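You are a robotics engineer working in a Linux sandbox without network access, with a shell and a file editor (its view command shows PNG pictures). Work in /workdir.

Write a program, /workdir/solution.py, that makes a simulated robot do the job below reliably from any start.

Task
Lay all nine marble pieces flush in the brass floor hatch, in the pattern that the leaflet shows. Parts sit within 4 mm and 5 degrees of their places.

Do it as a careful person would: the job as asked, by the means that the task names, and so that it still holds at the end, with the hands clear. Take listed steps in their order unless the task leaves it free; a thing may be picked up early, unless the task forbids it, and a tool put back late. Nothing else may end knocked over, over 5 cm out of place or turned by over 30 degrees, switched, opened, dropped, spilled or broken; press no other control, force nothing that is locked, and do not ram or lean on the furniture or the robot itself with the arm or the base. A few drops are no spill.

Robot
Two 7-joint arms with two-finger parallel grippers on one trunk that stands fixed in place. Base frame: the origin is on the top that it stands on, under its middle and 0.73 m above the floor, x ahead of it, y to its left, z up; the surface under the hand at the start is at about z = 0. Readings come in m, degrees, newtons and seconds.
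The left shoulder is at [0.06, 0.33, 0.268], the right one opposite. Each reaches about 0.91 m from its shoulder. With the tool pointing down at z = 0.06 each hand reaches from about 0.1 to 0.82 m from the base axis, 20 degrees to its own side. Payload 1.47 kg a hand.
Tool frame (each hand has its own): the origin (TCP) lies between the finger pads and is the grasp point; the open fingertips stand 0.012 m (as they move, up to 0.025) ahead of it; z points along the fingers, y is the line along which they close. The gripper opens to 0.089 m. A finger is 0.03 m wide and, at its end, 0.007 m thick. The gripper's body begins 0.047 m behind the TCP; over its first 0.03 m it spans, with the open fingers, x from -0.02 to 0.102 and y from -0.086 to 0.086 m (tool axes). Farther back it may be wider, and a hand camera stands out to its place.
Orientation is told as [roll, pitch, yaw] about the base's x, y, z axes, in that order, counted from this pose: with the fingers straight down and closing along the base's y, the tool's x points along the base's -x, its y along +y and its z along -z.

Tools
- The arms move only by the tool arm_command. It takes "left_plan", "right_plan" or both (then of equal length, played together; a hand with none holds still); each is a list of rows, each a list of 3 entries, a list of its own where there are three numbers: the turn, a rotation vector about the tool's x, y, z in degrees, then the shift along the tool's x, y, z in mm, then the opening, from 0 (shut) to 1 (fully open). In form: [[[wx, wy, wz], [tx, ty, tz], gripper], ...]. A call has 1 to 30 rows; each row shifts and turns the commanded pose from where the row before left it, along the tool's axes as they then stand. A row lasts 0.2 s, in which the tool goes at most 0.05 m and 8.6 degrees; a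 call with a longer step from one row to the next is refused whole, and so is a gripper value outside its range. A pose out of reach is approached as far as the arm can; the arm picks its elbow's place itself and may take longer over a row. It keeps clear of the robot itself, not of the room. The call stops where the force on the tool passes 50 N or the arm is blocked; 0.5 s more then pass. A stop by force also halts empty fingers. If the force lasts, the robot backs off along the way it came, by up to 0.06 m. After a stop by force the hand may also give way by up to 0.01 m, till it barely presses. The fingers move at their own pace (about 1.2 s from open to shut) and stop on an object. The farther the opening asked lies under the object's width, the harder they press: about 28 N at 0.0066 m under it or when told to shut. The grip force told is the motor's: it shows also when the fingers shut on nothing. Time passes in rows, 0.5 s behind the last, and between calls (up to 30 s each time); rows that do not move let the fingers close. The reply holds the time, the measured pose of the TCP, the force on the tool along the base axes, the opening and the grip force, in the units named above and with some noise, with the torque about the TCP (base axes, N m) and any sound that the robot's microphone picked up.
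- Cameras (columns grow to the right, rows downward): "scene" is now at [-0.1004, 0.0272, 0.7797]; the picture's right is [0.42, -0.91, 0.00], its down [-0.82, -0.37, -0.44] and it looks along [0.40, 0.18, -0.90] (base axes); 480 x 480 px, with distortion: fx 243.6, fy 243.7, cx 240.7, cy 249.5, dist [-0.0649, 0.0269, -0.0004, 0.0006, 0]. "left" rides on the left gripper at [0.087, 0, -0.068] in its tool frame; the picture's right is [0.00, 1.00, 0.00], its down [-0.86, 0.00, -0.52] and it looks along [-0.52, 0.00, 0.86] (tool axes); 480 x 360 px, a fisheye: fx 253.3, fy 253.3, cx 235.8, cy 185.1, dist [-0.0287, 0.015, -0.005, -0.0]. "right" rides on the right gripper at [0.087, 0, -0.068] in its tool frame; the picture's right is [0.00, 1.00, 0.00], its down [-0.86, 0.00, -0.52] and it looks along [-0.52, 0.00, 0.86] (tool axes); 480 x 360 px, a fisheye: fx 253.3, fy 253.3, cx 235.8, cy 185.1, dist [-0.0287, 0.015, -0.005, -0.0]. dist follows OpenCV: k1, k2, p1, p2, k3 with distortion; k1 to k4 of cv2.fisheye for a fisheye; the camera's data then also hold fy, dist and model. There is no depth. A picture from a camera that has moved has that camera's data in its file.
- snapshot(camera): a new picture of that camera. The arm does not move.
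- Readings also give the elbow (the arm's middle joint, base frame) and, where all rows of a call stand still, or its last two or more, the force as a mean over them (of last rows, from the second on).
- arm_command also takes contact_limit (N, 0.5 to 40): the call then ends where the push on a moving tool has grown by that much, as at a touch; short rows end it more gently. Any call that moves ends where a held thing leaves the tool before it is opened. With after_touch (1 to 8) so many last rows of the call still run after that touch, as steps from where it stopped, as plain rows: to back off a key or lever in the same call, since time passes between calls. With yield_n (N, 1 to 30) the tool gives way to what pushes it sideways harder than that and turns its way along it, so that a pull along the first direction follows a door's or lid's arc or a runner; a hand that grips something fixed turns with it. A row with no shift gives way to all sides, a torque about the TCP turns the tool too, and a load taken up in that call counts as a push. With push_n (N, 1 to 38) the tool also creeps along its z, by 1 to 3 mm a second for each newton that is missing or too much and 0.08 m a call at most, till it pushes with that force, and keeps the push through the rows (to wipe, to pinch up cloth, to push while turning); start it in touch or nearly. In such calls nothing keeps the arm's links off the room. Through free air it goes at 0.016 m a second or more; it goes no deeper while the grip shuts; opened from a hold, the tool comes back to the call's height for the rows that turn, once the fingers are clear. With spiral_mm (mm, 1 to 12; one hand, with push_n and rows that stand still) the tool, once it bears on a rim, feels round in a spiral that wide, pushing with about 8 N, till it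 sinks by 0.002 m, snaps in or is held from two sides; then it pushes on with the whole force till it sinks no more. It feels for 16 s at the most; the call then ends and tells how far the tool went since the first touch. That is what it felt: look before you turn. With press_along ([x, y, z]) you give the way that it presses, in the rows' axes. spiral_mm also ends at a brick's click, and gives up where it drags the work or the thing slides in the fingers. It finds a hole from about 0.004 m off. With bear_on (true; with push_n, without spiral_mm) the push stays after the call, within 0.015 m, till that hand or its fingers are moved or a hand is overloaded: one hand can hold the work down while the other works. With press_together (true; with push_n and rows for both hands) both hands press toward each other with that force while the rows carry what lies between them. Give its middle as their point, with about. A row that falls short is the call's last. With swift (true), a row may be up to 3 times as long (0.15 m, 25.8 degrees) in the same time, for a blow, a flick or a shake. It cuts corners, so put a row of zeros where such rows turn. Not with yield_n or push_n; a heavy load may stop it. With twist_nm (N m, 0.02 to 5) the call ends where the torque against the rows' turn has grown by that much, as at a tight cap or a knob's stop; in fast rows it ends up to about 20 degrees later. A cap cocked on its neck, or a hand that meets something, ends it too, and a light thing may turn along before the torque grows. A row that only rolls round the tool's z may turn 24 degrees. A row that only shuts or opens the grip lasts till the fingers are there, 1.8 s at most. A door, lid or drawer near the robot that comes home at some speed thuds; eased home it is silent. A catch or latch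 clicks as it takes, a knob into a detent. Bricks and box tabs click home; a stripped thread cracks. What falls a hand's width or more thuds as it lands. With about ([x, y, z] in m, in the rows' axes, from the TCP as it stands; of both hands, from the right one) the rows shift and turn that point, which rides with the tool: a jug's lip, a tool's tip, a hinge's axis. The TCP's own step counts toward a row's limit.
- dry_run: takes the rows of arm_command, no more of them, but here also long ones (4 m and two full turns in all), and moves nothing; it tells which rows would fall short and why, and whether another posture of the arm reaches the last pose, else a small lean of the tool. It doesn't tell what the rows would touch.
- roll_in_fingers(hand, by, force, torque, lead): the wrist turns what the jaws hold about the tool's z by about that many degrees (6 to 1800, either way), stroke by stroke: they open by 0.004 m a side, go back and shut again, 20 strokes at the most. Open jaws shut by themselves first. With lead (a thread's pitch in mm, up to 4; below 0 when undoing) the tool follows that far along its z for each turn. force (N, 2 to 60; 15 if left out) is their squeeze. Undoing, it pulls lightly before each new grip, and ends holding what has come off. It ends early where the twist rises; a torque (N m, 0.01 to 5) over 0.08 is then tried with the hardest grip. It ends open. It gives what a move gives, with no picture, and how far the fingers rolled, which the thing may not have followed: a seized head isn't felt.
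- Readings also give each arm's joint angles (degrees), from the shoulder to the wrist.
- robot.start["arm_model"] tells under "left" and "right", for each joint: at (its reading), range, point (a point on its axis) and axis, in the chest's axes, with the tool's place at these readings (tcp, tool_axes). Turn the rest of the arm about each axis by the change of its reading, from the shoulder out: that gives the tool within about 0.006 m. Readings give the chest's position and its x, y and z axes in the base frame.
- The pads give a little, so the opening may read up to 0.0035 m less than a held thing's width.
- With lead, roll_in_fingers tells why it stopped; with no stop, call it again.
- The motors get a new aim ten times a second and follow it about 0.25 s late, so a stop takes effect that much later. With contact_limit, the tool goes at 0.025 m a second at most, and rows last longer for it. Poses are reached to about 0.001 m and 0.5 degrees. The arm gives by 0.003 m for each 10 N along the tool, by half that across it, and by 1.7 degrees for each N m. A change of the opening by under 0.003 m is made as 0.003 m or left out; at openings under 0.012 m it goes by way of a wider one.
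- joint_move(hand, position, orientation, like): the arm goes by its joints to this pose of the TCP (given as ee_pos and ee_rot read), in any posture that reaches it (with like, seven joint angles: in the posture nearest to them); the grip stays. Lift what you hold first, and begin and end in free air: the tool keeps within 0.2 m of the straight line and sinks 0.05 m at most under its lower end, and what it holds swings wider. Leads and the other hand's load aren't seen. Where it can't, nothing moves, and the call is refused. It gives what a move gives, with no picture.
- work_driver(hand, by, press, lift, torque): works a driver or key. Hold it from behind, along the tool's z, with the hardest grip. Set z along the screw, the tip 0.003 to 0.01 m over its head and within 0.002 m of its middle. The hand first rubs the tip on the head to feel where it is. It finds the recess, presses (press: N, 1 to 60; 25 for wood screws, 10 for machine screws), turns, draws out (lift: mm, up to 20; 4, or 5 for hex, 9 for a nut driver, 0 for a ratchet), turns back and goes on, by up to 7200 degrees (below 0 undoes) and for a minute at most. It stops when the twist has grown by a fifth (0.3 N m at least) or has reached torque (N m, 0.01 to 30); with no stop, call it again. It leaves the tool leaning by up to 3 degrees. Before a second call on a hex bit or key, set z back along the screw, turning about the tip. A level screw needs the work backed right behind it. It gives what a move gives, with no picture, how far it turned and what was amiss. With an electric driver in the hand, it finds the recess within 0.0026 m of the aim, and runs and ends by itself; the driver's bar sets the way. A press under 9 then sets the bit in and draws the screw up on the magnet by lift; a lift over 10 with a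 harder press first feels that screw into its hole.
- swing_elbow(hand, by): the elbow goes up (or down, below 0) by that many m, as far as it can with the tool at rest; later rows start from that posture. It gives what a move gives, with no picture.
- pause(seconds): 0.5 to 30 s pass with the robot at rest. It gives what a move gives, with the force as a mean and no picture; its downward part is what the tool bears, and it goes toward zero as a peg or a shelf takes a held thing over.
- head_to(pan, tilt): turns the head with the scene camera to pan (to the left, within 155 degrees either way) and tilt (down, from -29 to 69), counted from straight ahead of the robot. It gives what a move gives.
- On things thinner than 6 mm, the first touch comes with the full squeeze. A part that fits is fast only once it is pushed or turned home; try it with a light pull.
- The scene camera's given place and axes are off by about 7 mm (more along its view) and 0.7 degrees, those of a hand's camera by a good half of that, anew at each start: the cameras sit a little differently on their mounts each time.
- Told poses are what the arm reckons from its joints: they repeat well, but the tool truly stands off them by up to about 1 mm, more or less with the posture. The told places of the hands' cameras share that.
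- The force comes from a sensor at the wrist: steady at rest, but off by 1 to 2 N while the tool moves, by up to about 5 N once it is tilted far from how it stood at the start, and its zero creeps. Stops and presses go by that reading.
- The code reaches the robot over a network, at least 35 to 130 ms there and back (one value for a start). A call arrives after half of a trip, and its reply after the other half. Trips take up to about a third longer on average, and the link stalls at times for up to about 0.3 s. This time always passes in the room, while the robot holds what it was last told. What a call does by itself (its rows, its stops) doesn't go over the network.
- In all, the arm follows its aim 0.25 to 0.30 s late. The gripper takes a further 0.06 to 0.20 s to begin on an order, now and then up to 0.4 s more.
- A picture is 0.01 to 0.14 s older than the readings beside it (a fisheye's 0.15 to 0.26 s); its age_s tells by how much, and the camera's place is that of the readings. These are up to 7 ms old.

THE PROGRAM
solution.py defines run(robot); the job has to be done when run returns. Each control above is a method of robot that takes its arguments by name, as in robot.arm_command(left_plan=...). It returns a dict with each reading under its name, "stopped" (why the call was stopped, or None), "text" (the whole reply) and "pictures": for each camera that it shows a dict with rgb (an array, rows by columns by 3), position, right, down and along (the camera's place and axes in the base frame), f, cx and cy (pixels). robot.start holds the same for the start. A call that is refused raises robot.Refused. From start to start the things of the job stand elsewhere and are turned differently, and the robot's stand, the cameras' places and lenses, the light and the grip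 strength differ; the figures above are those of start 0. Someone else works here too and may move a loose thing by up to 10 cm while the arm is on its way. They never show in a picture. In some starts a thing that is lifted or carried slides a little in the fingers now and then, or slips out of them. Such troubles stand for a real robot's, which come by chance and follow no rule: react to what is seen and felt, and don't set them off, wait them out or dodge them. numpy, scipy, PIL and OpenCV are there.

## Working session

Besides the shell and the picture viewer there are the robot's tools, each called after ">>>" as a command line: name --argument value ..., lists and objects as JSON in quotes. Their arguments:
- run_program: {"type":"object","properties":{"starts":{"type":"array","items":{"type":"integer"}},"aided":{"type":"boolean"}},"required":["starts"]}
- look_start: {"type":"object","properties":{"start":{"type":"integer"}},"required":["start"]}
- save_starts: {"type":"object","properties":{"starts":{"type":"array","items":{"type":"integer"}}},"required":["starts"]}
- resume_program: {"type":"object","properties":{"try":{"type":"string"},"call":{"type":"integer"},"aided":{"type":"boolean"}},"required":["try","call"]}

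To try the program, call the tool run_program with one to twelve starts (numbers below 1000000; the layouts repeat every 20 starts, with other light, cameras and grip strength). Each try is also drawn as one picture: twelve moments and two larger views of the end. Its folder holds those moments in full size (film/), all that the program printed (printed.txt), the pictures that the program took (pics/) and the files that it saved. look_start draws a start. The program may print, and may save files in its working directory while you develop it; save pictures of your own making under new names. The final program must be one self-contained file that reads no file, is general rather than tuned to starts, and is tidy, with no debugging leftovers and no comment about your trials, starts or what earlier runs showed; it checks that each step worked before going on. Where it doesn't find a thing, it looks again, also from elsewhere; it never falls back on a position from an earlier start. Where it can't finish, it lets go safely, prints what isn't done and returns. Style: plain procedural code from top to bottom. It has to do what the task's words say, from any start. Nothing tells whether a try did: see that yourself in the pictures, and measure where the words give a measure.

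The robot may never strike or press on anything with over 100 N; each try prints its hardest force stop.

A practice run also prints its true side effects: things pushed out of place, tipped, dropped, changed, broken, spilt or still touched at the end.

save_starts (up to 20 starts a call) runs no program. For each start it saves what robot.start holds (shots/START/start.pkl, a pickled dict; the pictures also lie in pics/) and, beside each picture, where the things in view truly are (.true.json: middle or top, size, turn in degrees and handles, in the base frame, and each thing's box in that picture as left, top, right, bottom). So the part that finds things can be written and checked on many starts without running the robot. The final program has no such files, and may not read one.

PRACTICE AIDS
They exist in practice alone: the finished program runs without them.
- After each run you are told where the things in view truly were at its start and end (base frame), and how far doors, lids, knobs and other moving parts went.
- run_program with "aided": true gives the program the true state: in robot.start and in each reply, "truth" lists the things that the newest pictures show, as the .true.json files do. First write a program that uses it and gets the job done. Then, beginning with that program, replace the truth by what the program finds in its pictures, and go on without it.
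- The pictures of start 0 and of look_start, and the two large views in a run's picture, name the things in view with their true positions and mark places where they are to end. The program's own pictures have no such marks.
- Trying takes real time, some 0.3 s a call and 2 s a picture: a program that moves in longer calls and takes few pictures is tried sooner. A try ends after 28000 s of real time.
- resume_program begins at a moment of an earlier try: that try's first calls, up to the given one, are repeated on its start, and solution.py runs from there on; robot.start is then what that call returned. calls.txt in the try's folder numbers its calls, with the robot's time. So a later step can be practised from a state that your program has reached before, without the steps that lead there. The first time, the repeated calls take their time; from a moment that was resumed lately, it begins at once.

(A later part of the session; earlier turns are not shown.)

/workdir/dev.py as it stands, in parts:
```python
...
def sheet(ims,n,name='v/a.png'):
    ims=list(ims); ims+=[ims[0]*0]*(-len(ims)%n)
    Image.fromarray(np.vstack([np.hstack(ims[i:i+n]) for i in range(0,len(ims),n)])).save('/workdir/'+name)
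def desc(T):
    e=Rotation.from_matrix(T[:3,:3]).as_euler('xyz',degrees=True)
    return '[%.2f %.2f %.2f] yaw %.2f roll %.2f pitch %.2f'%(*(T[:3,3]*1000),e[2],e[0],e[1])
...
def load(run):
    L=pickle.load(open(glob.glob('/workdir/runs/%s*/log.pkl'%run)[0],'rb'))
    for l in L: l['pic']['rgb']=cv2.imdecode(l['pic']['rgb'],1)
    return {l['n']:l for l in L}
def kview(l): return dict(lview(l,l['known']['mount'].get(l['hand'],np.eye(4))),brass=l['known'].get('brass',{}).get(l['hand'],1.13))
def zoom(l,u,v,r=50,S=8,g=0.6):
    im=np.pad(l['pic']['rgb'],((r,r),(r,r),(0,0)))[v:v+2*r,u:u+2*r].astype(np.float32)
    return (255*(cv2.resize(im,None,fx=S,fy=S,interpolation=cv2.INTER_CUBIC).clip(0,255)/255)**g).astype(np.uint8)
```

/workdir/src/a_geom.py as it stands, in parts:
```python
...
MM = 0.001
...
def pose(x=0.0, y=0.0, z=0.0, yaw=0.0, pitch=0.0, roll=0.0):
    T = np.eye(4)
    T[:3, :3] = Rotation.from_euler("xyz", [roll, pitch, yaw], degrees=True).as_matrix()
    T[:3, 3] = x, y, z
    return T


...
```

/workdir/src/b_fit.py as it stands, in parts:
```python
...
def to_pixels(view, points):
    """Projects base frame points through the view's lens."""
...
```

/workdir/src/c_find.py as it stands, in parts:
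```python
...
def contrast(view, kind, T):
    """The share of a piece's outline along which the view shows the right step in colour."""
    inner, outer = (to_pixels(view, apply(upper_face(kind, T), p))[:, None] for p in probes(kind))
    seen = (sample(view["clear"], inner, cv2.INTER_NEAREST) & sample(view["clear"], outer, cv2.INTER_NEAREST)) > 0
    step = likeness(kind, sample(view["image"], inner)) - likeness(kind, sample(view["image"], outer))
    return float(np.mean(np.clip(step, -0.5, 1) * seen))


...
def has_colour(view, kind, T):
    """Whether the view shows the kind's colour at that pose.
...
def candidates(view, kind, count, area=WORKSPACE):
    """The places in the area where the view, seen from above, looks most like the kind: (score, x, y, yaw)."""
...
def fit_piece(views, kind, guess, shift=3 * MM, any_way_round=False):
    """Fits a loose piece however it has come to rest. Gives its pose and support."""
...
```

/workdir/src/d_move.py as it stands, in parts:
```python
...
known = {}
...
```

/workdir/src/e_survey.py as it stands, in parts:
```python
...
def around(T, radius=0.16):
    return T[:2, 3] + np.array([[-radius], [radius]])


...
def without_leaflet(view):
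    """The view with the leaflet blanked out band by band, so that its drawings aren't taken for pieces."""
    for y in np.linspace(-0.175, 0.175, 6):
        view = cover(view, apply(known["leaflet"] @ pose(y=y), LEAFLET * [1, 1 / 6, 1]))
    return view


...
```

>>> run_program --starts '[212,213,214,215,216,217,218,219,230,222,223,229]' --aided true

```text
start 212: the program ran to its end; ended at 784 s after 468 calls; force stops 0; side effects: none; picture: runs/043_start212/film.png
truly, at the start (base frame, m): floor hatch middle [0.338, 0.17, 0.011], turned 168.0 degrees; amber border strip middle [0.235, 0.398, 0.016], turned -88.0 degrees; white marble tile middle [0.211, 0.001, 0.016], turned 146.0 degrees; amber border strip middle [0.291, 0.4, 0.016], turned 92.0 degrees; black marble tile middle [0.369, -0.15, 0.016], turned -26.0 degrees; amber border strip middle [0.347, 0.402, 0.016], turned -88.0 degrees; white marble tile middle [0.414, -0.009, 0.014], turned -143.0 degrees; amber border strip middle [0.431, 0.436, 0.015], turned 85.0 degrees; black marble tile middle [0.223, -0.142, 0.016], turned 14.0 degrees; amber diamond middle [0.305, -0.055, 0.016], turned -90.0 degrees; leaflet middle [0.602, 0.169, 0.133], turned -89.0 degrees; blue parts board middle [0.305, -0.055, 0.004], turned -90.0 degrees; blue parts board middle [0.319, 0.401, 0.004], turned -88.0 degrees
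truly, at the end (base frame, m): floor hatch middle [0.338, 0.17, 0.011], turned 168.0 degrees; amber border strip middle [0.323, 0.109, 0.014], turned -12.0 degrees; white marble tile middle [0.318, 0.201, 0.014], turned 78.0 degrees; amber border strip middle [0.276, 0.183, 0.014], turned -102.0 degrees; black marble tile middle [0.307, 0.151, 0.014], turned 168.0 degrees; amber border strip middle [0.399, 0.156, 0.014], turned 78.0 degrees; white marble tile middle [0.358, 0.139, 0.014], turned -102.0 degrees; amber border strip middle [0.351, 0.232, 0.014], turned 168.0 degrees; black marble tile middle [0.367, 0.189, 0.014], turned -13.0 degrees; amber diamond middle [0.337, 0.171, 0.014], turned 122.0 degrees; yellow napkin middle [0.287, 0.792, 0.023], its own corners [[0.274, 0.802, 0.007], [0.323, 0.727, 0.005], [0.292, 0.756, 0.046], [0.3, 0.844, 0.005]], 15% lying open; blue parts board middle [0.319, 0.401, 0.004], turned -88.0 degrees; white linen tub middle [0.3, 0.795, 0.015], turned -90.0 degrees

start 213: the program ran to its end; ended at 891 s after 527 calls; force stops 0; side effects: none; picture: runs/043_start213/film.png
truly, at the start (base frame, m): floor hatch middle [0.331, 0.058, 0.011], turned -92.0 degrees; amber border strip middle [0.213, 0.26, 0.016], turned 54.0 degrees; white marble tile middle [0.227, -0.117, 0.016], turned -56.0 degrees; amber border strip middle [0.295, 0.292, 0.016], turned 85.0 degrees; black marble tile middle [0.365, -0.266, 0.016], turned 30.0 degrees; amber border strip middle [0.351, 0.287, 0.016], turned -95.0 degrees; white marble tile middle [0.401, -0.099, 0.016], turned -25.0 degrees; amber border strip middle [0.428, 0.333, 0.016], turned -104.0 degrees; black marble tile middle [0.217,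 -0.304, 0.008], turned -51.0 degrees; amber diamond middle [0.312, -0.163, 0.016], turned -98.0 degrees; leaflet middle [0.596, 0.067, 0.133], turned -91.0 degrees; blue parts board middle [0.312, -0.163, 0.004], turned -98.0 degrees
truly, at the end (base frame, m): floor hatch middle [0.331, 0.058, 0.011], turned -92.0 degrees; amber border strip middle [0.329, -0.005, 0.014], turned -2.0 degrees; white marble tile middle [0.356, 0.031, 0.014], turned -92.0 degrees; amber border strip middle [0.333, 0.121, 0.014], turned 178.0 degrees; black marble tile middle [0.304, 0.033, 0.014], turned 178.0 degrees; amber border strip middle [0.268, 0.06, 0.014], turned -92.0 degrees; white marble tile middle [0.306, 0.085, 0.014], turned 88.0 degrees; amber border strip middle [0.394, 0.057, 0.014], turned 88.0 degrees; black marble tile middle [0.357, 0.083, 0.014], turned -3.0 degrees; amber diamond middle [0.33, 0.058, 0.014], turned 134.0 degrees; yellow napkin middle [0.287, 0.692, 0.023], its own corners [[0.274, 0.702, 0.007], [0.323, 0.627, 0.005], [0.292, 0.656, 0.046], [0.3, 0.744, 0.005]], 15% lying open; white linen tub middle [0.3, 0.695, 0.015], turned -90.0 degrees; blue parts board middle [0.323, 0.289, 0.004], turned -95.0 degrees

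start 214: the program ran to its end; ended at 1030 s after 671 calls; force stops 0; side effects: none; picture: runs/043_start214/film.png
truly, at the start (base frame, m): floor hatch middle [0.343, 0.173, 0.011], turned -92.0 degrees; amber border strip middle [0.231, 0.38, 0.016], turned -90.0 degrees; white marble tile middle [0.247, -0.001, 0.016], turned 106.0 degrees; amber border strip middle [0.286, 0.408, 0.016], turned -91.0 degrees; black marble tile middle [0.395, -0.135, 0.016], turned 86.0 degrees; amber border strip middle [0.343, 0.38, 0.016], turned -90.0 degrees; white marble tile middle [0.418, -0.024, 0.014], turned 88.0 degrees; amber border strip middle [0.399, 0.38, 0.016], turned -90.0 degrees; black marble tile middle [0.178, -0.228, 0.008], turned -2.0 degrees; amber diamond middle [0.305, -0.044, 0.016], turned -97.0 degrees; leaflet middle [0.59, 0.199, 0.133], turned -83.0 degrees; blue parts board middle [0.305, -0.044, 0.004], turned -97.0 degrees; blue parts board middle [0.315, 0.38, 0.004], turned -90.0 degrees
truly, at the end (base frame, m): floor hatch middle [0.343, 0.173, 0.011], turned -92.0 degrees; amber border strip middle [0.339, 0.11, 0.014], turned -2.0 degrees; white marble tile middle [0.318, 0.2, 0.014], turned 88.0 degrees; amber border strip middle [0.28, 0.177, 0.014], turned -92.0 degrees; black marble tile middle [0.316, 0.148, 0.014], turned 178.0 degrees; amber border strip middle [0.406, 0.171, 0.014], turned 88.0 degrees; white marble tile middle [0.368, 0.146, 0.014], turned -92.0 degrees; amber border strip middle [0.346, 0.236, 0.014], turned 178.0 degrees; black marble tile middle [0.37, 0.198, 0.014], turned -2.0 degrees; amber diamond middle [0.342, 0.173, 0.014], turned -138.0 degrees; yellow napkin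 middle [0.287, 0.792, 0.023], its own corners [[0.274, 0.802, 0.007], [0.323, 0.727, 0.005], [0.292, 0.756, 0.046], [0.3, 0.844, 0.005]], 15% lying open; blue parts board middle [0.315, 0.38, 0.004], turned -90.0 degrees; white linen tub middle [0.3, 0.795, 0.015], turned -90.0 degrees

start 215: the program ran to its end; ended at 748 s after 454 calls; force stops 0; side effects: none; picture: runs/043_start215/film.png
truly, at the start (base frame, m): floor hatch middle [0.3, 0.215, 0.011], turned -90.0 degrees; amber border strip middle [0.2, 0.485, 0.015], turned 110.0 degrees; white marble tile middle [0.228, 0.014, 0.016], turned 63.0 degrees; amber border strip middle [0.287, 0.43, 0.016], turned 90.0 degrees; black marble tile middle [0.389, -0.054, 0.016], turned 43.0 degrees; amber border strip middle [0.343, 0.43, 0.016], turned -90.0 degrees; white marble tile middle [0.399, 0.073, 0.016], turned -148.0 degrees; amber border strip middle [0.421, 0.377, 0.016], turned 98.0 degrees; black marble tile middle [0.205, -0.094, 0.015], turned 80.0 degrees; amber diamond middle [0.294, -0.007, 0.016], turned 152.0 degrees; blue parts board middle [0.304, 0.003, 0.004], turned -95.0 degrees; yellow napkin middle [0.287, 0.842, 0.023], its own corners [[0.274, 0.852, 0.007], [0.323, 0.777, 0.005], [0.292, 0.806, 0.046], [0.3, 0.894, 0.005]], 15% lying open; white linen tub middle [0.3, 0.845, 0.015], turned -90.0 degrees; blue parts board middle [0.315, 0.43, 0.004], turned -90.0 degrees; leaflet middle [0.598, 0.21, 0.133], turned -85.0 degrees
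truly, at the end (base frame, m): floor hatch middle [0.3, 0.215, 0.011], turned -90.0 degrees; amber border strip middle [0.3, 0.152, 0.014], turned 0.0 degrees; white marble tile middle [0.274, 0.24, 0.014], turned 90.0 degrees; amber border strip middle [0.237, 0.215, 0.014], turned -90.0 degrees; black marble tile middle [0.274, 0.189, 0.014], turned -180.0 degrees; amber border strip middle [0.363, 0.215, 0.014], turned 90.0 degrees; white marble tile middle [0.326, 0.189, 0.014], turned -90.0 degrees; amber border strip middle [0.3, 0.278, 0.014], turned -180.0 degrees; black marble tile middle [0.325, 0.239, 0.014], turned 1.0 degrees; amber diamond middle [0.301, 0.215, 0.014], turned 45.0 degrees; blue parts board middle [0.315, 0.43, 0.004], turned -90.0 degrees; yellow napkin middle [0.287, 0.842, 0.023], its own corners [[0.274, 0.852, 0.007], [0.323, 0.777, 0.005], [0.292, 0.806, 0.046], [0.3, 0.894, 0.005]], 15% lying open; white linen tub middle [0.3, 0.845, 0.015], turned -90.0 degrees

start 216: the program ran to its end; ended at 844 s after 530 calls; force stops 0; side effects: none; picture: runs/043_start216/film.png
truly, at the start (base frame, m): floor hatch middle [0.347, 0.068, 0.011], turned 173.0 degrees; amber border strip middle [0.231, 0.28, 0.016], turned -90.0 degrees; white marble tile middle [0.247, -0.106, 0.016], turned 6.0 degrees; amber border strip middle [0.287, 0.28, 0.016], turned 90.0 degrees; black marble tile middle [0.324, -0.224, 0.016], turned 48.0 degrees; amber border strip middle [0.343, 0.28, 0.016], turned -90.0 degrees; white marble tile middle [0.373, -0.118, 0.016], turned 56.0 degrees; amber border strip middle [0.399, 0.28, 0.016], turned -90.0 degrees; black marble tile middle [0.232, -0.254, 0.016], turned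 -8.0 degrees; amber diamond middle [0.313, -0.159, 0.016], turned -84.0 degrees; leaflet middle [0.585, 0.011, 0.133], turned -90.0 degrees; blue parts board middle [0.313, -0.159, 0.004], turned -84.0 degrees; blue parts board middle [0.315, 0.28, 0.004], turned -90.0 degrees
truly, at the end (base frame, m): floor hatch middle [0.347, 0.068, 0.011], turned 173.0 degrees; amber border strip middle [0.339, 0.005, 0.014], turned -7.0 degrees; white marble tile middle [0.37, 0.038, 0.014], turned -97.0 degrees; amber border strip middle [0.285, 0.077, 0.014], turned -97.0 degrees; black marble tile middle [0.318, 0.045, 0.014], turned 173.0 degrees; amber border strip middle [0.41, 0.06, 0.014], turned 83.0 degrees; white marble tile middle [0.325, 0.097, 0.014], turned 83.0 degrees; amber border strip middle [0.356, 0.13, 0.014], turned 173.0 degrees; black marble tile middle [0.375, 0.09, 0.014], turned -7.0 degrees; amber diamond middle [0.347, 0.067, 0.014], turned -143.0 degrees; yellow napkin middle [0.287, 0.692, 0.023], its own corners [[0.274, 0.702, 0.007], [0.323, 0.627, 0.005], [0.292, 0.656, 0.046], [0.3, 0.744, 0.005]], 15% lying open; white linen tub middle [0.3, 0.695, 0.015], turned -90.0 degrees; blue parts board middle [0.315, 0.28, 0.004], turned -90.0 degrees

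start 217: the program ran to its end; ended at 765 s after 453 calls; force stops 0; side effects: none; picture: runs/043_start217/film.png
truly, at the start (base frame, m): floor hatch middle [0.324, 0.156, 0.011], turned -92.0 degrees; amber border strip middle [0.231, 0.411, 0.016], turned -98.0 degrees; white marble tile middle [0.244, -0.014, 0.016], turned 40.0 degrees; amber border strip middle [0.282, 0.358, 0.016], turned 77.0 degrees; black marble tile middle [0.403, -0.106, 0.016], turned -124.0 degrees; amber border strip middle [0.342, 0.396, 0.016], turned -98.0 degrees; white marble tile middle [0.414, 0.001, 0.015], turned -94.0 degrees; amber border strip middle [0.416, 0.367, 0.016], turned 88.0 degrees; black marble tile middle [0.25, -0.214, 0.008], turned -131.0 degrees; amber diamond middle [0.309, -0.048, 0.016], turned -90.0 degrees; leaflet middle [0.566, 0.129, 0.133], turned -86.0 degrees; blue parts board middle [0.309, -0.048, 0.004], turned -90.0 degrees; blue parts board middle [0.315, 0.4, 0.004], turned -98.0 degrees
truly, at the end (base frame, m): floor hatch middle [0.277, 0.19, 0.011], turned -91.0 degrees; amber border strip middle [0.279, 0.253, 0.014], turned 179.0 degrees; white marble tile middle [0.252, 0.216, 0.014], turned 89.0 degrees; amber border strip middle [0.214, 0.191, 0.014], turned -91.0 degrees; black marble tile middle [0.251, 0.164, 0.014], turned 179.0 degrees; amber border strip middle [0.34, 0.189, 0.014], turned 89.0 degrees; white marble tile middle [0.303, 0.163, 0.014], turned -91.0 degrees; amber border strip middle [0.276, 0.127, 0.014], turned -1.0 degrees; black marble tile middle [0.304, 0.215, 0.014], turned -2.0 degrees; amber diamond middle [0.277, 0.19, 0.014], turned -49.0 degrees; yellow napkin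 middle [0.287, 0.792, 0.023], its own corners [[0.274, 0.802, 0.007], [0.323, 0.727, 0.005], [0.292, 0.756, 0.046], [0.3, 0.844, 0.005]], 15% lying open; blue parts board middle [0.315, 0.4, 0.004], turned -98.0 degrees; white linen tub middle [0.3, 0.795, 0.015], turned -90.0 degrees

start 218: the program ran to its end; ended at 764 s after 450 calls; force stops 0; side effects: none; picture: runs/043_start218/film.png
truly, at the start (base frame, m): floor hatch middle [0.309, 0.133, 0.011], turned -94.0 degrees; amber border strip middle [0.231, 0.33, 0.016], turned -90.0 degrees; white marble tile middle [0.275, -0.017, 0.016], turned 41.0 degrees; amber border strip middle [0.287, 0.33, 0.016], turned 90.0 degrees; black marble tile middle [0.396, -0.205, 0.016], turned 37.0 degrees; amber border strip middle [0.343, 0.33, 0.016], turned -90.0 degrees; white marble tile middle [0.394, -0.014, 0.016], turned -99.0 degrees; amber border strip middle [0.42, 0.315, 0.016], turned -68.0 degrees; black marble tile middle [0.243, -0.2, 0.016], turned 113.0 degrees; amber diamond middle [0.305, -0.105, 0.016], turned -90.0 degrees; blue parts board middle [0.305, -0.105, 0.004], turned -90.0 degrees; leaflet middle [0.598, 0.1, 0.133], turned -89.0 degrees; blue parts board middle [0.315, 0.33, 0.004], turned -90.0 degrees
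truly, at the end (base frame, m): floor hatch middle [0.309, 0.133, 0.011], turned -94.0 degrees; amber border strip middle [0.306, 0.07, 0.014], turned -4.0 degrees; white marble tile middle [0.284, 0.16, 0.014], turned 86.0 degrees; amber border strip middle [0.246, 0.136, 0.014], turned -94.0 degrees; black marble tile middle [0.281, 0.108, 0.014], turned 176.0 degrees; amber border strip middle [0.372, 0.129, 0.014], turned 86.0 degrees; white marble tile middle [0.333, 0.105, 0.014], turned -94.0 degrees; amber border strip middle [0.313, 0.196, 0.014], turned 176.0 degrees; black marble tile middle [0.336, 0.156, 0.014], turned -3.0 degrees; amber diamond middle [0.309, 0.132, 0.014], turned -49.0 degrees; yellow napkin middle [0.287, 0.742, 0.023], its own corners [[0.274, 0.752, 0.007], [0.323, 0.677, 0.005], [0.292, 0.706, 0.046], [0.3, 0.794, 0.005]], 15% lying open; white linen tub middle [0.3, 0.745, 0.015], turned -90.0 degrees; blue parts board middle [0.315, 0.33, 0.004], turned -90.0 degrees

start 219: the program ran to its end; ended at 634 s after 401 calls; force stops 0; side effects: none; picture: runs/043_start219/film.png
truly, at the start (base frame, m): floor hatch middle [0.3, 0.165, 0.011], turned -90.0 degrees; amber border strip middle [0.198, 0.324, 0.015], turned 52.0 degrees; white marble tile middle [0.207, 0.029, 0.016], turned 38.0 degrees; amber border strip middle [0.287, 0.38, 0.016], turned 90.0 degrees; black marble tile middle [0.339, -0.141, 0.016], turned -72.0 degrees; amber border strip middle [0.343, 0.38, 0.016], turned -90.0 degrees; white marble tile middle [0.402, 0.006, 0.016], turned -44.0 degrees; amber border strip middle [0.399, 0.38, 0.016], turned -90.0 degrees; black marble tile middle [0.241, -0.146, 0.016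], turned -113.0 degrees; amber diamond middle [0.292, 0.019, 0.016], turned -85.0 degrees; leaflet middle [0.568, 0.193, 0.133], turned -89.0 degrees; blue parts board middle [0.305, -0.055, 0.004], turned -90.0 degrees; blue parts board middle [0.315, 0.38, 0.004], turned -90.0 degrees
truly, at the end (base frame, m): floor hatch middle [0.3, 0.165, 0.011], turned -90.0 degrees; amber border strip middle [0.3, 0.102, 0.014], turned 0.0 degrees; white marble tile middle [0.274, 0.191, 0.014], turned 90.0 degrees; amber border strip middle [0.3, 0.228, 0.014], turned -180.0 degrees; black marble tile middle [0.274, 0.139, 0.014], turned -180.0 degrees; amber border strip middle [0.237, 0.165, 0.014], turned -90.0 degrees; white marble tile middle [0.326, 0.139, 0.014], turned -90.0 degrees; amber border strip middle [0.363, 0.165, 0.014], turned 90.0 degrees; black marble tile middle [0.325, 0.191, 0.014], turned 0.0 degrees; amber diamond middle [0.301, 0.165, 0.014], turned 135.0 degrees; yellow napkin middle [0.287, 0.792, 0.023], its own corners [[0.274, 0.802, 0.007], [0.323, 0.727, 0.005], [0.292, 0.756, 0.046], [0.3, 0.844, 0.005]], 15% lying open; blue parts board middle [0.315, 0.38, 0.004], turned -90.0 degrees; white linen tub middle [0.3, 0.795, 0.015], turned -90.0 degrees

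start 230: the program ran to its end; ended at 938 s after 573 calls; force stops 0; side effects: none; picture: runs/043_start230/film.png
truly, at the start (base frame, m): floor hatch middle [0.359, 0.173, 0.011], turned 90.0 degrees; amber border strip middle [0.222, 0.428, 0.016], turned 69.0 degrees; white marble tile middle [0.291, 0.028, 0.016], turned -150.0 degrees; amber border strip middle [0.281, 0.393, 0.016], turned 87.0 degrees; black marble tile middle [0.405, -0.114, 0.016], turned 105.0 degrees; amber border strip middle [0.361, 0.386, 0.016], turned -97.0 degrees; white marble tile middle [0.394, 0.002, 0.016], turned 71.0 degrees; amber border strip middle [0.417, 0.473, 0.016], turned 88.0 degrees; black marble tile middle [0.108, -0.171, 0.008], turned 126.0 degrees; amber diamond middle [0.305, -0.055, 0.016], turned -90.0 degrees; leaflet middle [0.578, 0.232, 0.133], turned -86.0 degrees; blue parts board middle [0.305, -0.055, 0.004], turned -90.0 degrees; blue parts board middle [0.309, 0.391, 0.004], turned -93.0 degrees
truly, at the end (base frame, m): floor hatch middle [0.359, 0.173, 0.011], turned 90.0 degrees; amber border strip middle [0.358, 0.237, 0.014], turned -180.0 degrees; white marble tile middle [0.333, 0.199, 0.014], turned 90.0 degrees; amber border strip middle [0.296, 0.173, 0.014], turned -90.0 degrees; black marble tile middle [0.334, 0.147, 0.014], turned -180.0 degrees; amber border strip middle [0.422, 0.174, 0.014], turned 90.0 degrees; white marble tile middle [0.386, 0.147, 0.014], turned -90.0 degrees; amber border strip middle [0.36, 0.11, 0.014], turned 0.0 degrees; black marble tile middle [0.385, 0.199, 0.014], turned 0.0 degrees; amber diamond middle [0.359, 0.174, 0.014], turned -135.0 degrees; yellow napkin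 middle [0.287, 0.792, 0.023], its own corners [[0.274, 0.802, 0.007], [0.323, 0.727, 0.005], [0.292, 0.756, 0.046], [0.3, 0.844, 0.005]], 15% lying open; blue parts board middle [0.309, 0.391, 0.004], turned -93.0 degrees; white linen tub middle [0.3, 0.795, 0.015], turned -90.0 degrees

start 222: the program ran to its end; ended at 856 s after 518 calls; force stops 0; side effects: none; picture: runs/043_start222/film.png
truly, at the start (base frame, m): floor hatch middle [0.333, 0.165, 0.011], turned -99.0 degrees; amber border strip middle [0.231, 0.38, 0.016], turned -90.0 degrees; white marble tile middle [0.271, 0.025, 0.016], turned 104.0 degrees; amber border strip middle [0.286, 0.411, 0.016], turned 91.0 degrees; black marble tile middle [0.283, -0.135, 0.016], turned 161.0 degrees; amber border strip middle [0.343, 0.38, 0.016], turned -90.0 degrees; white marble tile middle [0.381, -0.012, 0.016], turned 150.0 degrees; amber border strip middle [0.399, 0.38, 0.016], turned -90.0 degrees; black marble tile middle [0.125, -0.147, 0.008], turned -74.0 degrees; amber diamond middle [0.305, -0.055, 0.016], turned -90.0 degrees; leaflet middle [0.573, 0.221, 0.133], turned -84.0 degrees; blue parts board middle [0.305, -0.055, 0.004], turned -90.0 degrees; blue parts board middle [0.315, 0.38, 0.004], turned -90.0 degrees
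truly, at the end (base frame, m): floor hatch middle [0.333, 0.165, 0.011], turned -99.0 degrees; amber border strip middle [0.323, 0.103, 0.014], turned -9.0 degrees; white marble tile middle [0.312, 0.195, 0.014], turned 81.0 degrees; amber border strip middle [0.271, 0.174, 0.014], turned -99.0 degrees; black marble tile middle [0.303, 0.143, 0.014], turned 171.0 degrees; amber border strip middle [0.396, 0.156, 0.014], turned 81.0 degrees; white marble tile middle [0.355, 0.135, 0.014], turned -99.0 degrees; amber border strip middle [0.343, 0.227, 0.014], turned 171.0 degrees; black marble tile middle [0.363, 0.187, 0.014], turned -9.0 degrees; amber diamond middle [0.334, 0.166, 0.014], turned -145.0 degrees; yellow napkin middle [0.287, 0.792, 0.023], its own corners [[0.274, 0.802, 0.007], [0.323, 0.727, 0.005], [0.292, 0.756, 0.046], [0.3, 0.844, 0.005]], 15% lying open; blue parts board middle [0.315, 0.38, 0.004], turned -90.0 degrees; white linen tub middle [0.3, 0.795, 0.015], turned -90.0 degrees

start 223: the program ran to its end; ended at 743 s after 452 calls; force stops 0; side effects: none; picture: runs/043_start223/film.png
truly, at the start (base frame, m): floor hatch middle [0.339, 0.179, 0.011], turned -86.0 degrees; amber border strip middle [0.224, 0.418, 0.016], turned -76.0 degrees; white marble tile middle [0.283, 0.041, 0.016], turned -142.0 degrees; amber border strip middle [0.287, 0.38, 0.016], turned 90.0 degrees; black marble tile middle [0.346, -0.155, 0.016], turned 17.0 degrees; amber border strip middle [0.343, 0.38, 0.016], turned -90.0 degrees; white marble tile middle [0.414, -0.005, 0.014], turned 93.0 degrees; amber border strip middle [0.399, 0.38, 0.016], turned -90.0 degrees; black marble tile middle [0.134, -0.136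, 0.008], turned 49.0 degrees; amber diamond middle [0.305, -0.055, 0.016], turned -90.0 degrees; blue parts board middle [0.305, -0.055, 0.004], turned -90.0 degrees; leaflet middle [0.579, 0.173, 0.133], turned -85.0 degrees; blue parts board middle [0.315, 0.38, 0.004], turned -90.0 degrees
truly, at the end (base frame, m): floor hatch middle [0.339, 0.179, 0.011], turned -86.0 degrees; amber border strip middle [0.344, 0.116, 0.014], turned 4.0 degrees; white marble tile middle [0.311, 0.203, 0.014], turned 94.0 degrees; amber border strip middle [0.276, 0.175, 0.014], turned -86.0 degrees; black marble tile middle [0.315, 0.151, 0.014], turned -176.0 degrees; amber border strip middle [0.402, 0.183, 0.014], turned 94.0 degrees; white marble tile middle [0.367, 0.155, 0.014], turned -86.0 degrees; amber border strip middle [0.335, 0.242, 0.014], turned -176.0 degrees; black marble tile middle [0.362, 0.206, 0.014], turned 6.0 degrees; amber diamond middle [0.339, 0.179, 0.014], turned 50.0 degrees; yellow napkin middle [0.287, 0.792, 0.023], its own corners [[0.274, 0.802, 0.007], [0.323, 0.727, 0.005], [0.292, 0.756, 0.046], [0.3, 0.844, 0.005]], 15% lying open; blue parts board middle [0.315, 0.38, 0.004], turned -90.0 degrees; white linen tub middle [0.3, 0.795, 0.015], turned -90.0 degrees

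start 229: the program ran to its end; ended at 756 s after 469 calls; force stops 0; side effects: none; picture: runs/043_start229/film.png
truly, at the start (base frame, m): floor hatch middle [0.316, 0.126, 0.011], turned -86.0 degrees; amber border strip middle [0.214, 0.336, 0.016], turned 93.0 degrees; white marble tile middle [0.211, -0.054, 0.016], turned -19.0 degrees; amber border strip middle [0.287, 0.33, 0.016], turned 90.0 degrees; black marble tile middle [0.384, -0.149, 0.016], turned 29.0 degrees; amber border strip middle [0.343, 0.33, 0.016], turned -90.0 degrees; white marble tile middle [0.357, -0.025, 0.016], turned 17.0 degrees; amber border strip middle [0.399, 0.33, 0.016], turned -90.0 degrees; black marble tile middle [0.157, -0.168, 0.008], turned 170.0 degrees; amber diamond middle [0.289, -0.047, 0.016], turned -73.0 degrees; leaflet middle [0.552, 0.052, 0.133], turned -91.0 degrees; blue parts board middle [0.305, -0.105, 0.004], turned -90.0 degrees; blue parts board middle [0.315, 0.33, 0.004], turned -90.0 degrees
truly, at the end (base frame, m): floor hatch middle [0.316, 0.126, 0.011], turned -86.0 degrees; amber border strip middle [0.321, 0.063, 0.014], turned 4.0 degrees; white marble tile middle [0.288, 0.15, 0.014], turned 94.0 degrees; amber border strip middle [0.253, 0.122, 0.014], turned -86.0 degrees; black marble tile middle [0.292, 0.098, 0.014], turned -176.0 degrees; amber border strip middle [0.379, 0.131, 0.014], turned 94.0 degrees; white marble tile middle [0.344, 0.102, 0.014], turned -86.0 degrees; amber border strip middle [0.312, 0.189, 0.014], turned -176.0 degrees; black marble tile middle [0.341, 0.153, 0.014], turned 4.0 degrees; amber diamond middle [0.316, 0.125, 0.014], turned -131.0 degrees; yellow napkin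 middle [0.287, 0.742, 0.023], its own corners [[0.274, 0.752, 0.007], [0.323, 0.677, 0.005], [0.292, 0.706, 0.046], [0.3, 0.794, 0.005]], 15% lying open; white linen tub middle [0.3, 0.745, 0.015], turned -90.0 degrees; blue parts board middle [0.315, 0.33, 0.004], turned -90.0 degrees
```

```bash
cd /workdir && cat > jt.py <<'E'
import pickle,glob,sys,numpy as np
for d in sorted(glob.glob('/workdir/runs/%s_start*'%sys.argv[1])):
    J=pickle.load(open(d+'/joints.pkl','rb')); L=pickle.load(open(d+'/log.pkl','rb'))
    a=np.array([j[5] for j in J]); i=np.argmin(a[:,5])
    last=[l for l in L if l['truth']][-3:]
    tilts=sorted({(t['name'].split()[-1],t['tilt']) for l in last for t in l['truth'] if ('marble' in t['name'] or 'amber' in t['name']) and t['tilt']>1})
    txt=open(d+'/printed.txt').read()
    print(d.split('start')[1],'min j6 %.0f at #%d %s'%(a[i,5],J[i][0],J[i][7]),'max|j5| %.0f'%abs(a[:,4]).max(),'jm',sum(j[2]=='joint_move' for j in J),'tilted',tilts,'slips',txt.count('left the tool'),'aside',txt.count('set_aside'),'turn',txt.count('turn_over'),'short',sum('short' in l and ' dry ' not in l for l in txt.split('\n')),'refused',txt.count('keeps its'))
E
python3 jt.py 043; grep -h "TRUTH.*hatch" runs/043_start217/printed.txt | grep -o "^ *#[0-9]*\|('hatch'[^)]*)[^)]*)" | tr '\n' ' '; echo; ./q 043 217 70 130 | grep -E "follow_hatch|lay|TRUTH" | cut -c1-170
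```

```text
212 min j6 24 at #89 creep max|j5| 66 jm 1 tilted [] slips 0 aside 1 turn 2 short 0 refused 0
213 min j6 24 at #288 creep max|j5| 90 jm 1 tilted [] slips 2 aside 2 turn 3 short 0 refused 0
214 min j6 24 at #92 creep max|j5| 67 jm 1 tilted [] slips 0 aside 1 turn 3 short 0 refused 0
215 min j6 6 at #312 creep max|j5| 82 jm 0 tilted [] slips 0 aside 0 turn 2 short 0 refused 0
216 min j6 24 at #366 creep max|j5| 80 jm 1 tilted [] slips 0 aside 0 turn 3 short 0 refused 0
217 min j6 24 at #117 set_opening max|j5| 76 jm 0 tilted [] slips 0 aside 0 turn 2 short 0 refused 0
218 min j6 24 at #149 creep max|j5| 90 jm 2 tilted [] slips 0 aside 0 turn 2 short 0 refused 0
219 min j6 24 at #294 creep max|j5| 57 jm 1 tilted [] slips 1 aside 2 turn 1 short 0 refused 0
222 min j6 10 at #222 creep max|j5| 76 jm 0 tilted [] slips 3 aside 0 turn 2 short 0 refused 0
223 min j6 24 at #151 creep max|j5| 67 jm 0 tilted [] slips 0 aside 0 turn 2 short 0 refused 0
229 min j6 24 at #152 creep max|j5| 66 jm 0 tilted [] slips 1 aside 1 turn 2 short 0 refused 0
230 min j6 24 at #366 creep max|j5| 64 jm 2 tilted [] slips 2 aside 2 turn 3 short 0 refused 0
   #8 ('hatch', (0.324, 0.156, 0.011), -92.0, 0)    #19 ('hatch', (0.277, 0.19, 0.011), -91.0, 0) 
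   #91 TRUTH [('strip', (0.229, 0.192, 0.05), -91.0, 0)]
#91 follow_hatch (view91, 0.003) -> True [277.5 189.7 22.0|y-1.3]
   #93 TRUTH [('strip', (0.216, 0.191, 0.034), -91.0, 0)]
#93 follow_hatch (view93, 0.0012) -> True [277.3 190.4 22.0|y-1.4]
#108 lay (left, strip, [-0.0 0.0 23.7|y180.0 r0.0 p-0.1], 1) -> None (1)
   #111 TRUTH [('strip', (0.214, 0.191, 0.014), -91.0, 0)]
   #121 TRUTH [('strip', (0.326, 0.19, 0.051), 89.0, 0)]
#121 follow_hatch (view121, 0.003) -> True [277.6 190.1 22.0|y-1.2]
   #123 TRUTH [('strip', (0.338, 0.189, 0.034), 89.0, 1)]
#123 follow_hatch (view123, 0.0012) -> True [277.8 189.8 22.0|y-1.2]
```

```bash
cd /workdir && ./p 043 214 | grep -E "left the tool|dry |set_aside|drag|END|search|Traceback|seat.*False|press_home.*False|snug.*False|pick|best_plan|sight_held.*None|follow_hatch.*False|topple|upside|turn_over|lay " | cut -c1-130 | awk '/ dry /{n++; if(n%6!=1) next} {print}' | tail -60
```

```text
#103 pick (left, 6, [0.0 0.0 23.9|y0.0]) -> [0.5 0.0 23.1|y0.0] 
#123 lay (left, strip, [0.5 0.0 23.1|y0.0], 0) -> None (1, 0)
#123 best_plan ((5, 6), (2, 3)) -> (5, left, [0.0 0.0 23.9|y0.0], 2) 
#133 pick (left, 5, [0.0 0.0 23.9|y0.0]) -> [-0.6 0.0 23.1|y0.0 r0.0 p0.2] 
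#153 lay (left, strip, [-0.6 0.0 23.1|y0.0 r0.0 p0.2], 2) -> None (1, 0, 2)
#153 best_plan ((5), (3)) -> (5, left, [0.0 0.0 23.9|y0.0], 3) 
   #154 dry left hand would fall short: row 10 (row 10: the arm would meet the robot's body; short by 0.009 m and 0.0 degrees; ano
#163 best_plan ((5), (3)) -> (5, left, [-30.0 0.0 23.9|y0.0], 3) 
#175 pick (left, 5, [-30.0 0.0 23.9|y0.0]) -> [-29.4 0.0 23.7|y0.0 r0.0 p0.3] 
#184 follow_hatch (view184, 0.0012) -> False [342.2 173.5 22.0|y-2.4]
#199 lay (left, strip, [-29.4 0.0 23.7|y0.0 r0.0 p0.3], 3) -> None (1, 0, 2, 3)
#199 best_plan ((2, 3), (4, 5)) -> (3, left, [0.0 0.0 21.9|y0.0], 5) 
#209 pick (left, 3, [0.0 0.0 21.9|y0.0]) -> [0.3 0.0 21.9|y0.0 r0.0 p-0.1] 
#234 lay (left, white, [0.3 0.0 21.9|y0.0 r0.0 p-0.1], 5) -> None (1, 0, 2, 3, 5)
#234 best_plan ((2), (4)) -> (2, left, [0.0 0.0 21.9|y-90.0], 4) 
#244 pick (left, 2, [0.0 0.0 21.9|y-90.0]) -> [0.3 0.0 22.1|y-90.0 r0.1 p0.0] 
#269 lay (left, white, [0.3 0.0 22.1|y-90.0 r0.1 p0.0], 4) -> None (1, 0, 2, 3, 5, 4)
#269 best_plan ((0, 1), (6, 7)) -> (1, left, [0.0 0.0 21.9|y0.0], 7) 
#279 pick (left, 1, [0.0 0.0 21.9|y0.0]) -> [-0.3 0.0 20.9|y0.0 r0.0 p-0.1] 
#299 lay (left, black, [-0.3 0.0 20.9|y0.0 r0.0 p-0.1], 7) -> None (1, 0, 2, 3, 5, 4, 7)
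#299 best_plan ((0), (6)) -> (0, right, [5.9 -0.0 22.0|y180.0 r0.0 p-15.0], None) 
#315 pick (right, 0, [5.9 -0.0 22.0|y180.0 r0.0 p-15.0]) -> [-0.9 0.0 23.3|y180.0 r0.0 p-14.7] 
#321 set_aside (right, black, [-0.9 0.0 23.3|y180.0 r0.0 p-14.7]) -> None ((black, [226.3 -186.3 8.2|y-2.0 r-0.3 p-0.2]))
#321 best_plan ((1), (6)) -> (1, right, [0.0 0.0 21.9|y90.0], 6) 
#331 pick (right, 1, [0.0 0.0 21.9|y90.0]) -> [0.3 0.0 21.2|y90.0 r0.2 p0.0] 
#346 lay (right, black, [0.3 0.0 21.2|y90.0 r0.2 p0.0], 6) -> None (1, 0, 2, 3, 5, 4, 7, 6)
#346 best_plan ((0), (8)) -> (0, right, [0.0 0.0 23.9|y90.0], 8) 
#356 pick (right, 0, [0.0 0.0 23.9|y90.0]) -> [-0.2 0.0 23.4|y90.0 r0.2 p0.0] 
#357 upside_down (view357, [-0.2 0.0 23.4|y90.0 r0.2 p0.0]) -> True 
#370 search (diamond) -> None 
#374 topple (0, [0.7137, -0.5918, 0.3746]) -> None 
#374 turn_over (right) -> None 
#380 search (diamond) -> None 
#387 topple (0) -> None 
#393 search (diamond) -> None 
#393 best_plan ((0), (8)) -> (0, right, [0.0 0.0 23.9|y180.0], 8) 
#403 pick (right, 0, [0.0 0.0 23.9|y180.0]) -> [-0.1 0.0 22.2|y180.0 r0.0 p0.1] 
#404 upside_down (view404, [-0.1 0.0 22.2|y180.0 r0.0 p0.1]) -> True 
#481 search (diamond) -> None 
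#481 turn_over (right) -> None 
#481 best_plan ((0), (8)) -> (0, left, [0.0 0.0 27.9|y0.0], None) 
#490 pick (left, 0, [0.0 0.0 27.9|y0.0]) -> None 
#579 search (diamond) -> None 
#579 best_plan ((0), (8)) -> (0, right, [0.0 0.0 23.9|y90.0], 8) 
#584 pick (right, 0, [0.0 0.0 23.9|y90.0]) -> None 
#584 best_plan ((0), (8)) -> (0, left, [0.0 0.0 23.9|y0.0], None) 
#595 pick (left, 0, [0.0 0.0 23.9|y0.0]) -> None 
#602 topple (0) -> None 
#608 search (diamond) -> None 
#608 best_plan ((0), (8)) -> (0, left, [0.0 0.0 23.9|y0.0], 8) 
#618 pick (left, 0, [0.0 0.0 23.9|y0.0]) -> [1.1 0.0 23.6|y0.0 r0.0 p0.2] 
#619 upside_down (view619, [1.1 0.0 23.6|y0.0 r0.0 p0.2]) -> True 
   #620 dry left hand would fall short: row 4, 5, 6, 7, 8, 9 (row 4: the arm would meet the robot's body; short by 0.034 m and 6.0
#632 search (diamond) -> None 
#632 turn_over (left) -> None 
#632 best_plan ((0), (8)) -> (0, left, [0.0 0.0 23.9|y90.0], 8) 
#642 pick (left, 0, [0.0 0.0 23.9|y90.0]) -> [-0.3 -0.0 23.2|y90.0 r-0.5 p0.0] 
#643 upside_down (view643, [-0.3 -0.0 23.2|y90.0 r-0.5 p0.0]) -> False 
#658 lay (left, diamond, [-0.3 -0.0 23.2|y90.0 r-0.5 p0.0], 8) -> None (1, 0, 2, 3, 5, 4, 7, 6, 8)
END calls 671 real 1166 laid [1, 0, 2, 3, 5, 4, 7, 6, 8]
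```

```bash
cd /workdir && W=200 ./q 043 214 404 602 | grep -E "TRUTH|note_pieces|sight_piece|search|topple|touch|pick|best_plan" | cut -c1-190 | sed -e 's/\[\[[^]]*\], \[[^]]*\]\]//'; echo; W=200 ./q 043 215 300 315 | cut -c1-170 | head -20; python3 - <<'E'
import pickle
for s,a,b in ((215,300,330),(222,205,226)):
    for j in pickle.load(open(f'/workdir/runs/043_start{s}/joints.pkl','rb')):
        if a<=j[0]<=b and j[0]%3==0: print(s,j[0],j[1],j[3],j[4],[round(x) for x in j[5]],j[7])
E
```

```text
   #404 TRUTH [('diamond', (0.354, -0.078, 0.03), -50.0, 179)]
   #421 TRUTH [('diamond', (0.274, -0.081, 0.021), 50.0, 90)]
#424 note_pieces ((view421, view424), arr) -> None ()
#430 note_pieces ((view427, view430), arr) -> None ()
#442 note_pieces ((view433, view436, view442)) -> None ()
#457 note_pieces ((view451, view454, view457)) -> None ()
#466 note_pieces ((view460, view463, view466)) -> None ()
#481 note_pieces ((view475, view478, view481)) -> None ((diamond, [276.4 163.1 25.7|y-3.2 r-5.6 p37.7]))
#481 search (diamond) -> None 
#481 best_plan ((0), (8)) -> (0, left, [0.0 0.0 27.9|y0.0], None) 
#490 note_pieces ((view490), arr) -> None ()
#490 sight_piece ((view490), 0) -> False ([384.6 237.9 18.6|y22.6 r-56.9 p-3.4], 0.5245)
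#490 pick (left, 0, [0.0 0.0 27.9|y0.0]) -> None 
#496 note_pieces ((view493, view496), arr) -> None ()
#502 note_pieces ((view499, view502), arr) -> None ()
#511 note_pieces ((view505, view508, view511)) -> None ()
#526 note_pieces ((view520, view523, view526)) -> None ()
#535 note_pieces ((view529, view532, view535)) -> None ()
#550 note_pieces ((view544, view547, view550)) -> None ()
#559 note_pieces ((view553, view556, view559)) -> None ()
#574 note_pieces ((view568, view571, view574)) -> None ()
#579 note_pieces ((view579)) -> None ((diamond, [295.8 -81.4 14.1|y59.4 r-11.8 p-1.7]))
#579 search (diamond) -> None 
#579 best_plan ((0), (8)) -> (0, right, [0.0 0.0 23.9|y90.0], 8) 
#584 note_pieces ((view584), arr) -> None ((diamond, [274.9 -85.2 19.4|y51.6 r-38.0 p9.4]))
#584 sight_piece ((view584), 0) -> False ([274.9 -85.2 19.4|y51.6 r-38.0 p9.4], 0.768)
#584 pick (right, 0, [0.0 0.0 23.9|y90.0]) -> None 
#584 best_plan ((0), (8)) -> (0, left, [0.0 0.0 23.9|y0.0], None) 
#593 sight_piece ((view593), 0) -> True ([278.6 -78.6 20.4|y45.2 r-33.9 p-14.1], 0.7598)
#595 sight_piece ((view593, view595), 0) -> False ([274.4 -79.7 20.3|y-129.0 r90.0 p0.0], 0.7139)
#595 pick (left, 0, [0.0 0.0 23.9|y0.0]) -> None 
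#598 touch (diamond, [274.4 -79.7 20.3|y-129.0 r90.0 p0.0]) -> left 
#602 topple (0) -> None 

#302 raise_elbow (left) -> None [-34.3, -38.4, -17.0, 136.9, -10.5, 80.2, -135.8]
#304 raise_elbow (right) -> None [1.1, -47.5, 8.7, 142.9, 6.3, 84.3, -83.6]
   #307 TRUTH [('black', (0.274, 0.189, 0.014), -180.0, 0)]
#307 sight_piece ((view307), 0) -> True ([205.5 -93.9 14.4|y79.3 r2.9 p-20.5], 0.9283)
#309 sight_piece ((view307, view309), 0) -> True ([205.3 -93.6 15.2|y79.5 r1.7 p-17.5], 0.884)
#311 sight_piece ((view307, view309, view311), 0) -> True ([205.4 -94.0 14.7|y79.2 r2.9 p-18.0], 0.8423)
#312 creep (right, ([205.0 -107.7 56.4|y-100.8 r-2.9 p18.0], [205.2 -100.8 35.5|y-100.8 r-2.9 p18.0])) -> True [-93.6 -315.6 12.9|y-101.0 r-3.1 p18.0] w0.0588[0.0, -0.2, 
#314 pick (right, 0, [0.0 0.0 21.9|y180.0]) -> [0.2 0.0 21.5|y180.0 r0.0 p0.1] 
215 300 left [0.2995, 0.2697, 0.2999] [0.2, 0.1, 90.2] [8, -47, 4, 143, 3, 84, -79] park
215 303 right [0.2997, -0.2698, 0.2997] [-0.1, -0.5, -90.0] [-19, -52, 22, 142, 16, 87, -96] take_turn
215 306 right [0.2011, -0.1325, 0.1392] [7.4, 15.5, -69.4] [31, -61, 20, 178, 37, 54, -86] take_route
215 312 right [0.2055, -0.1012, 0.0349] [-3.1, 18.0, -101.0] [99, -23, -74, 175, -63, 6, 8] creep
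215 318 right [0.3253, 0.2404, 0.0571] [-0.6, 1.0, -179.9] [100, 53, -48, 85, 42, 60, 42] align
215 321 right [0.3245, 0.2391, 0.0471] [-0.7, 1.5, -179.9] [100, 54, -48, 86, 43, 58, 42] creep
215 324 right [0.3246, 0.2392, 0.0468] [-0.6, 1.0, -179.4] [100, 54, -49, 85, 44, 60, 41] set_opening
215 327 right [0.3228, 0.2387, 0.0541] [-0.2, 0.1, -179.5] [100, 54, -48, 85, 43, 61, 41] creep
215 330 right [0.3225, 0.2377, 0.2987] [0.4, -0.2, -179.5] [93, 43, -54, 57, 34, 94, 50] park
222 210 left [0.3044, 0.1275, 0.17] [0.0, 0.0, 134.8] [77, -32, -36, 151, -22, 58, 12] take_route
222 213 left [0.3046, 0.1275, 0.1699] [0.0, 0.1, 45.3] [95, -42, -52, 150, -36, 64, -66] take_route
222 216 left [0.2743, 0.0835, 0.1439] [5.8, 8.5, 126.3] [82, -33, -39, 159, -20, 42, 7] take_route
222 222 left [0.2748, 0.0627, 0.0348] [-0.3, 11.1, 96.0] [122, -8, -77, 163, -6, 10, -33] creep
```

```bash
cd /workdir && cat > t63.py <<'E'
from dev import *
L=load('043_start214'); true=pose(.274,-.081,.0211,50,roll=90)
ims=[]
for n in (421,424,427,430,433,436,442,460,463,466):
    l=L[n]; known.update(l['known']); v=without_leaflet(kview(l))
    u=to_pixels(v,true[:3,3]); inview=0<=u[0]<480 and 0<=u[1]<360 and v['clear'][int(u[1]),int(u[0])]>0
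    c=candidates(v,'diamond',6,around(true))
    near=[(round(s,2),round(1e3*np.hypot(x-.274,y+.081))) for s,x,y,_ in c]
    T,s=fit_piece([v],'diamond',true)
    print(n,inview,near,desc(T),'s %.2f'%s,'contrast %.2f'%contrast(v,'diamond',T),has_colour(v,'diamond',T))
    if 0<=u[0]<480 and 0<=u[1]<360: ims.append(zoom(l,int(u[0]),int(u[1]),40,4,0.7))
sheet(ims,5)
for pair in ((421,424),(433,436,442),(460,463,466)):
    vs=[without_leaflet(kview(L[n])) for n in pair]
    for v in vs:
        for s,x,y,yaw in candidates(v,'diamond',6,around(true)):
            if np.hypot(x-.274,y+.081)<.02:
                T,sup=fit_piece(vs,'diamond',pose(x,y,.014,yaw),4*MM,True); print(pair,round(s,2),x.round(3),y.round(3),yaw,desc(T),'%.2f'%sup,[round(contrast(w,'diamond',T)*has_colour(w,'diamond',T),2) for w in vs])
E
python3 t63.py
```

```text
421 True [(0.84, 3)] [274.50 -81.13 19.79] yaw 47.99 roll 90.00 pitch 0.00 s 0.76 contrast 0.98 True
424 True [(0.94, 2)] [274.71 -81.03 21.72] yaw 48.57 roll 90.00 pitch -0.00 s 0.80 contrast 1.00 True
427 False [] [273.74 -99.71 17.32] yaw 50.35 roll 52.09 pitch -1.80 s 0.96 contrast 0.00 False
430 True [(0.84, 16), (0.63, 12)] [273.61 -85.72 18.35] yaw 49.39 roll 90.00 pitch 0.00 s 0.85 contrast 0.83 True
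433 True [(0.84, 4)] [273.77 -82.88 18.26] yaw 52.85 roll 90.00 pitch 0.00 s 0.80 contrast 0.95 True
436 True [(0.85, 2)] [273.70 -82.46 20.35] yaw 50.00 roll 90.00 pitch 0.00 s 0.94 contrast 1.00 True
442 True [(0.99, 0)] [272.31 -79.78 13.35] yaw 48.66 roll 88.91 pitch -0.04 s 0.88 contrast 0.90 True
460 False [] [274.00 -81.00 21.10] yaw 50.00 roll 0.00 pitch 0.00 s 0.00 contrast 0.00 False
463 False [] [274.00 -81.00 21.10] yaw 50.00 roll 0.00 pitch 0.00 s 0.00 contrast 0.00 False
466 False [] [274.00 -81.00 21.10] yaw 50.00 roll 0.00 pitch 0.00 s 0.00 contrast 0.00 False
(421, 424) 0.84 0.272 -0.083 45.0 [274.86 -81.09 20.65] yaw 48.13 roll 90.00 pitch 0.00 0.77 [np.float64(0.98), np.float64(1.0)]
(421, 424) 0.94 0.276 -0.081 45.0 [274.85 -81.09 20.64] yaw 48.18 roll 90.00 pitch 0.00 0.77 [np.float64(0.98), np.float64(1.0)]
(433, 436, 442) 0.84 0.272 -0.085 60.0 [273.75 -82.12 20.93] yaw 50.45 roll 90.00 pitch 0.00 0.83 [np.float64(0.95), np.float64(1.0), np.float64(0.91)]
(433, 436, 442) 0.85 0.274 -0.083 60.0 [273.77 -82.10 21.01] yaw 50.46 roll 90.00 pitch 0.00 0.83 [np.float64(0.95), np.float64(1.0), np.float64(0.91)]
(433, 436, 442) 0.99 0.274 -0.081 30.0 [273.75 -82.11 20.90] yaw 50.36 roll 90.00 pitch 0.00 0.83 [np.float64(0.95), np.float64(1.0), np.float64(0.91)]
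```

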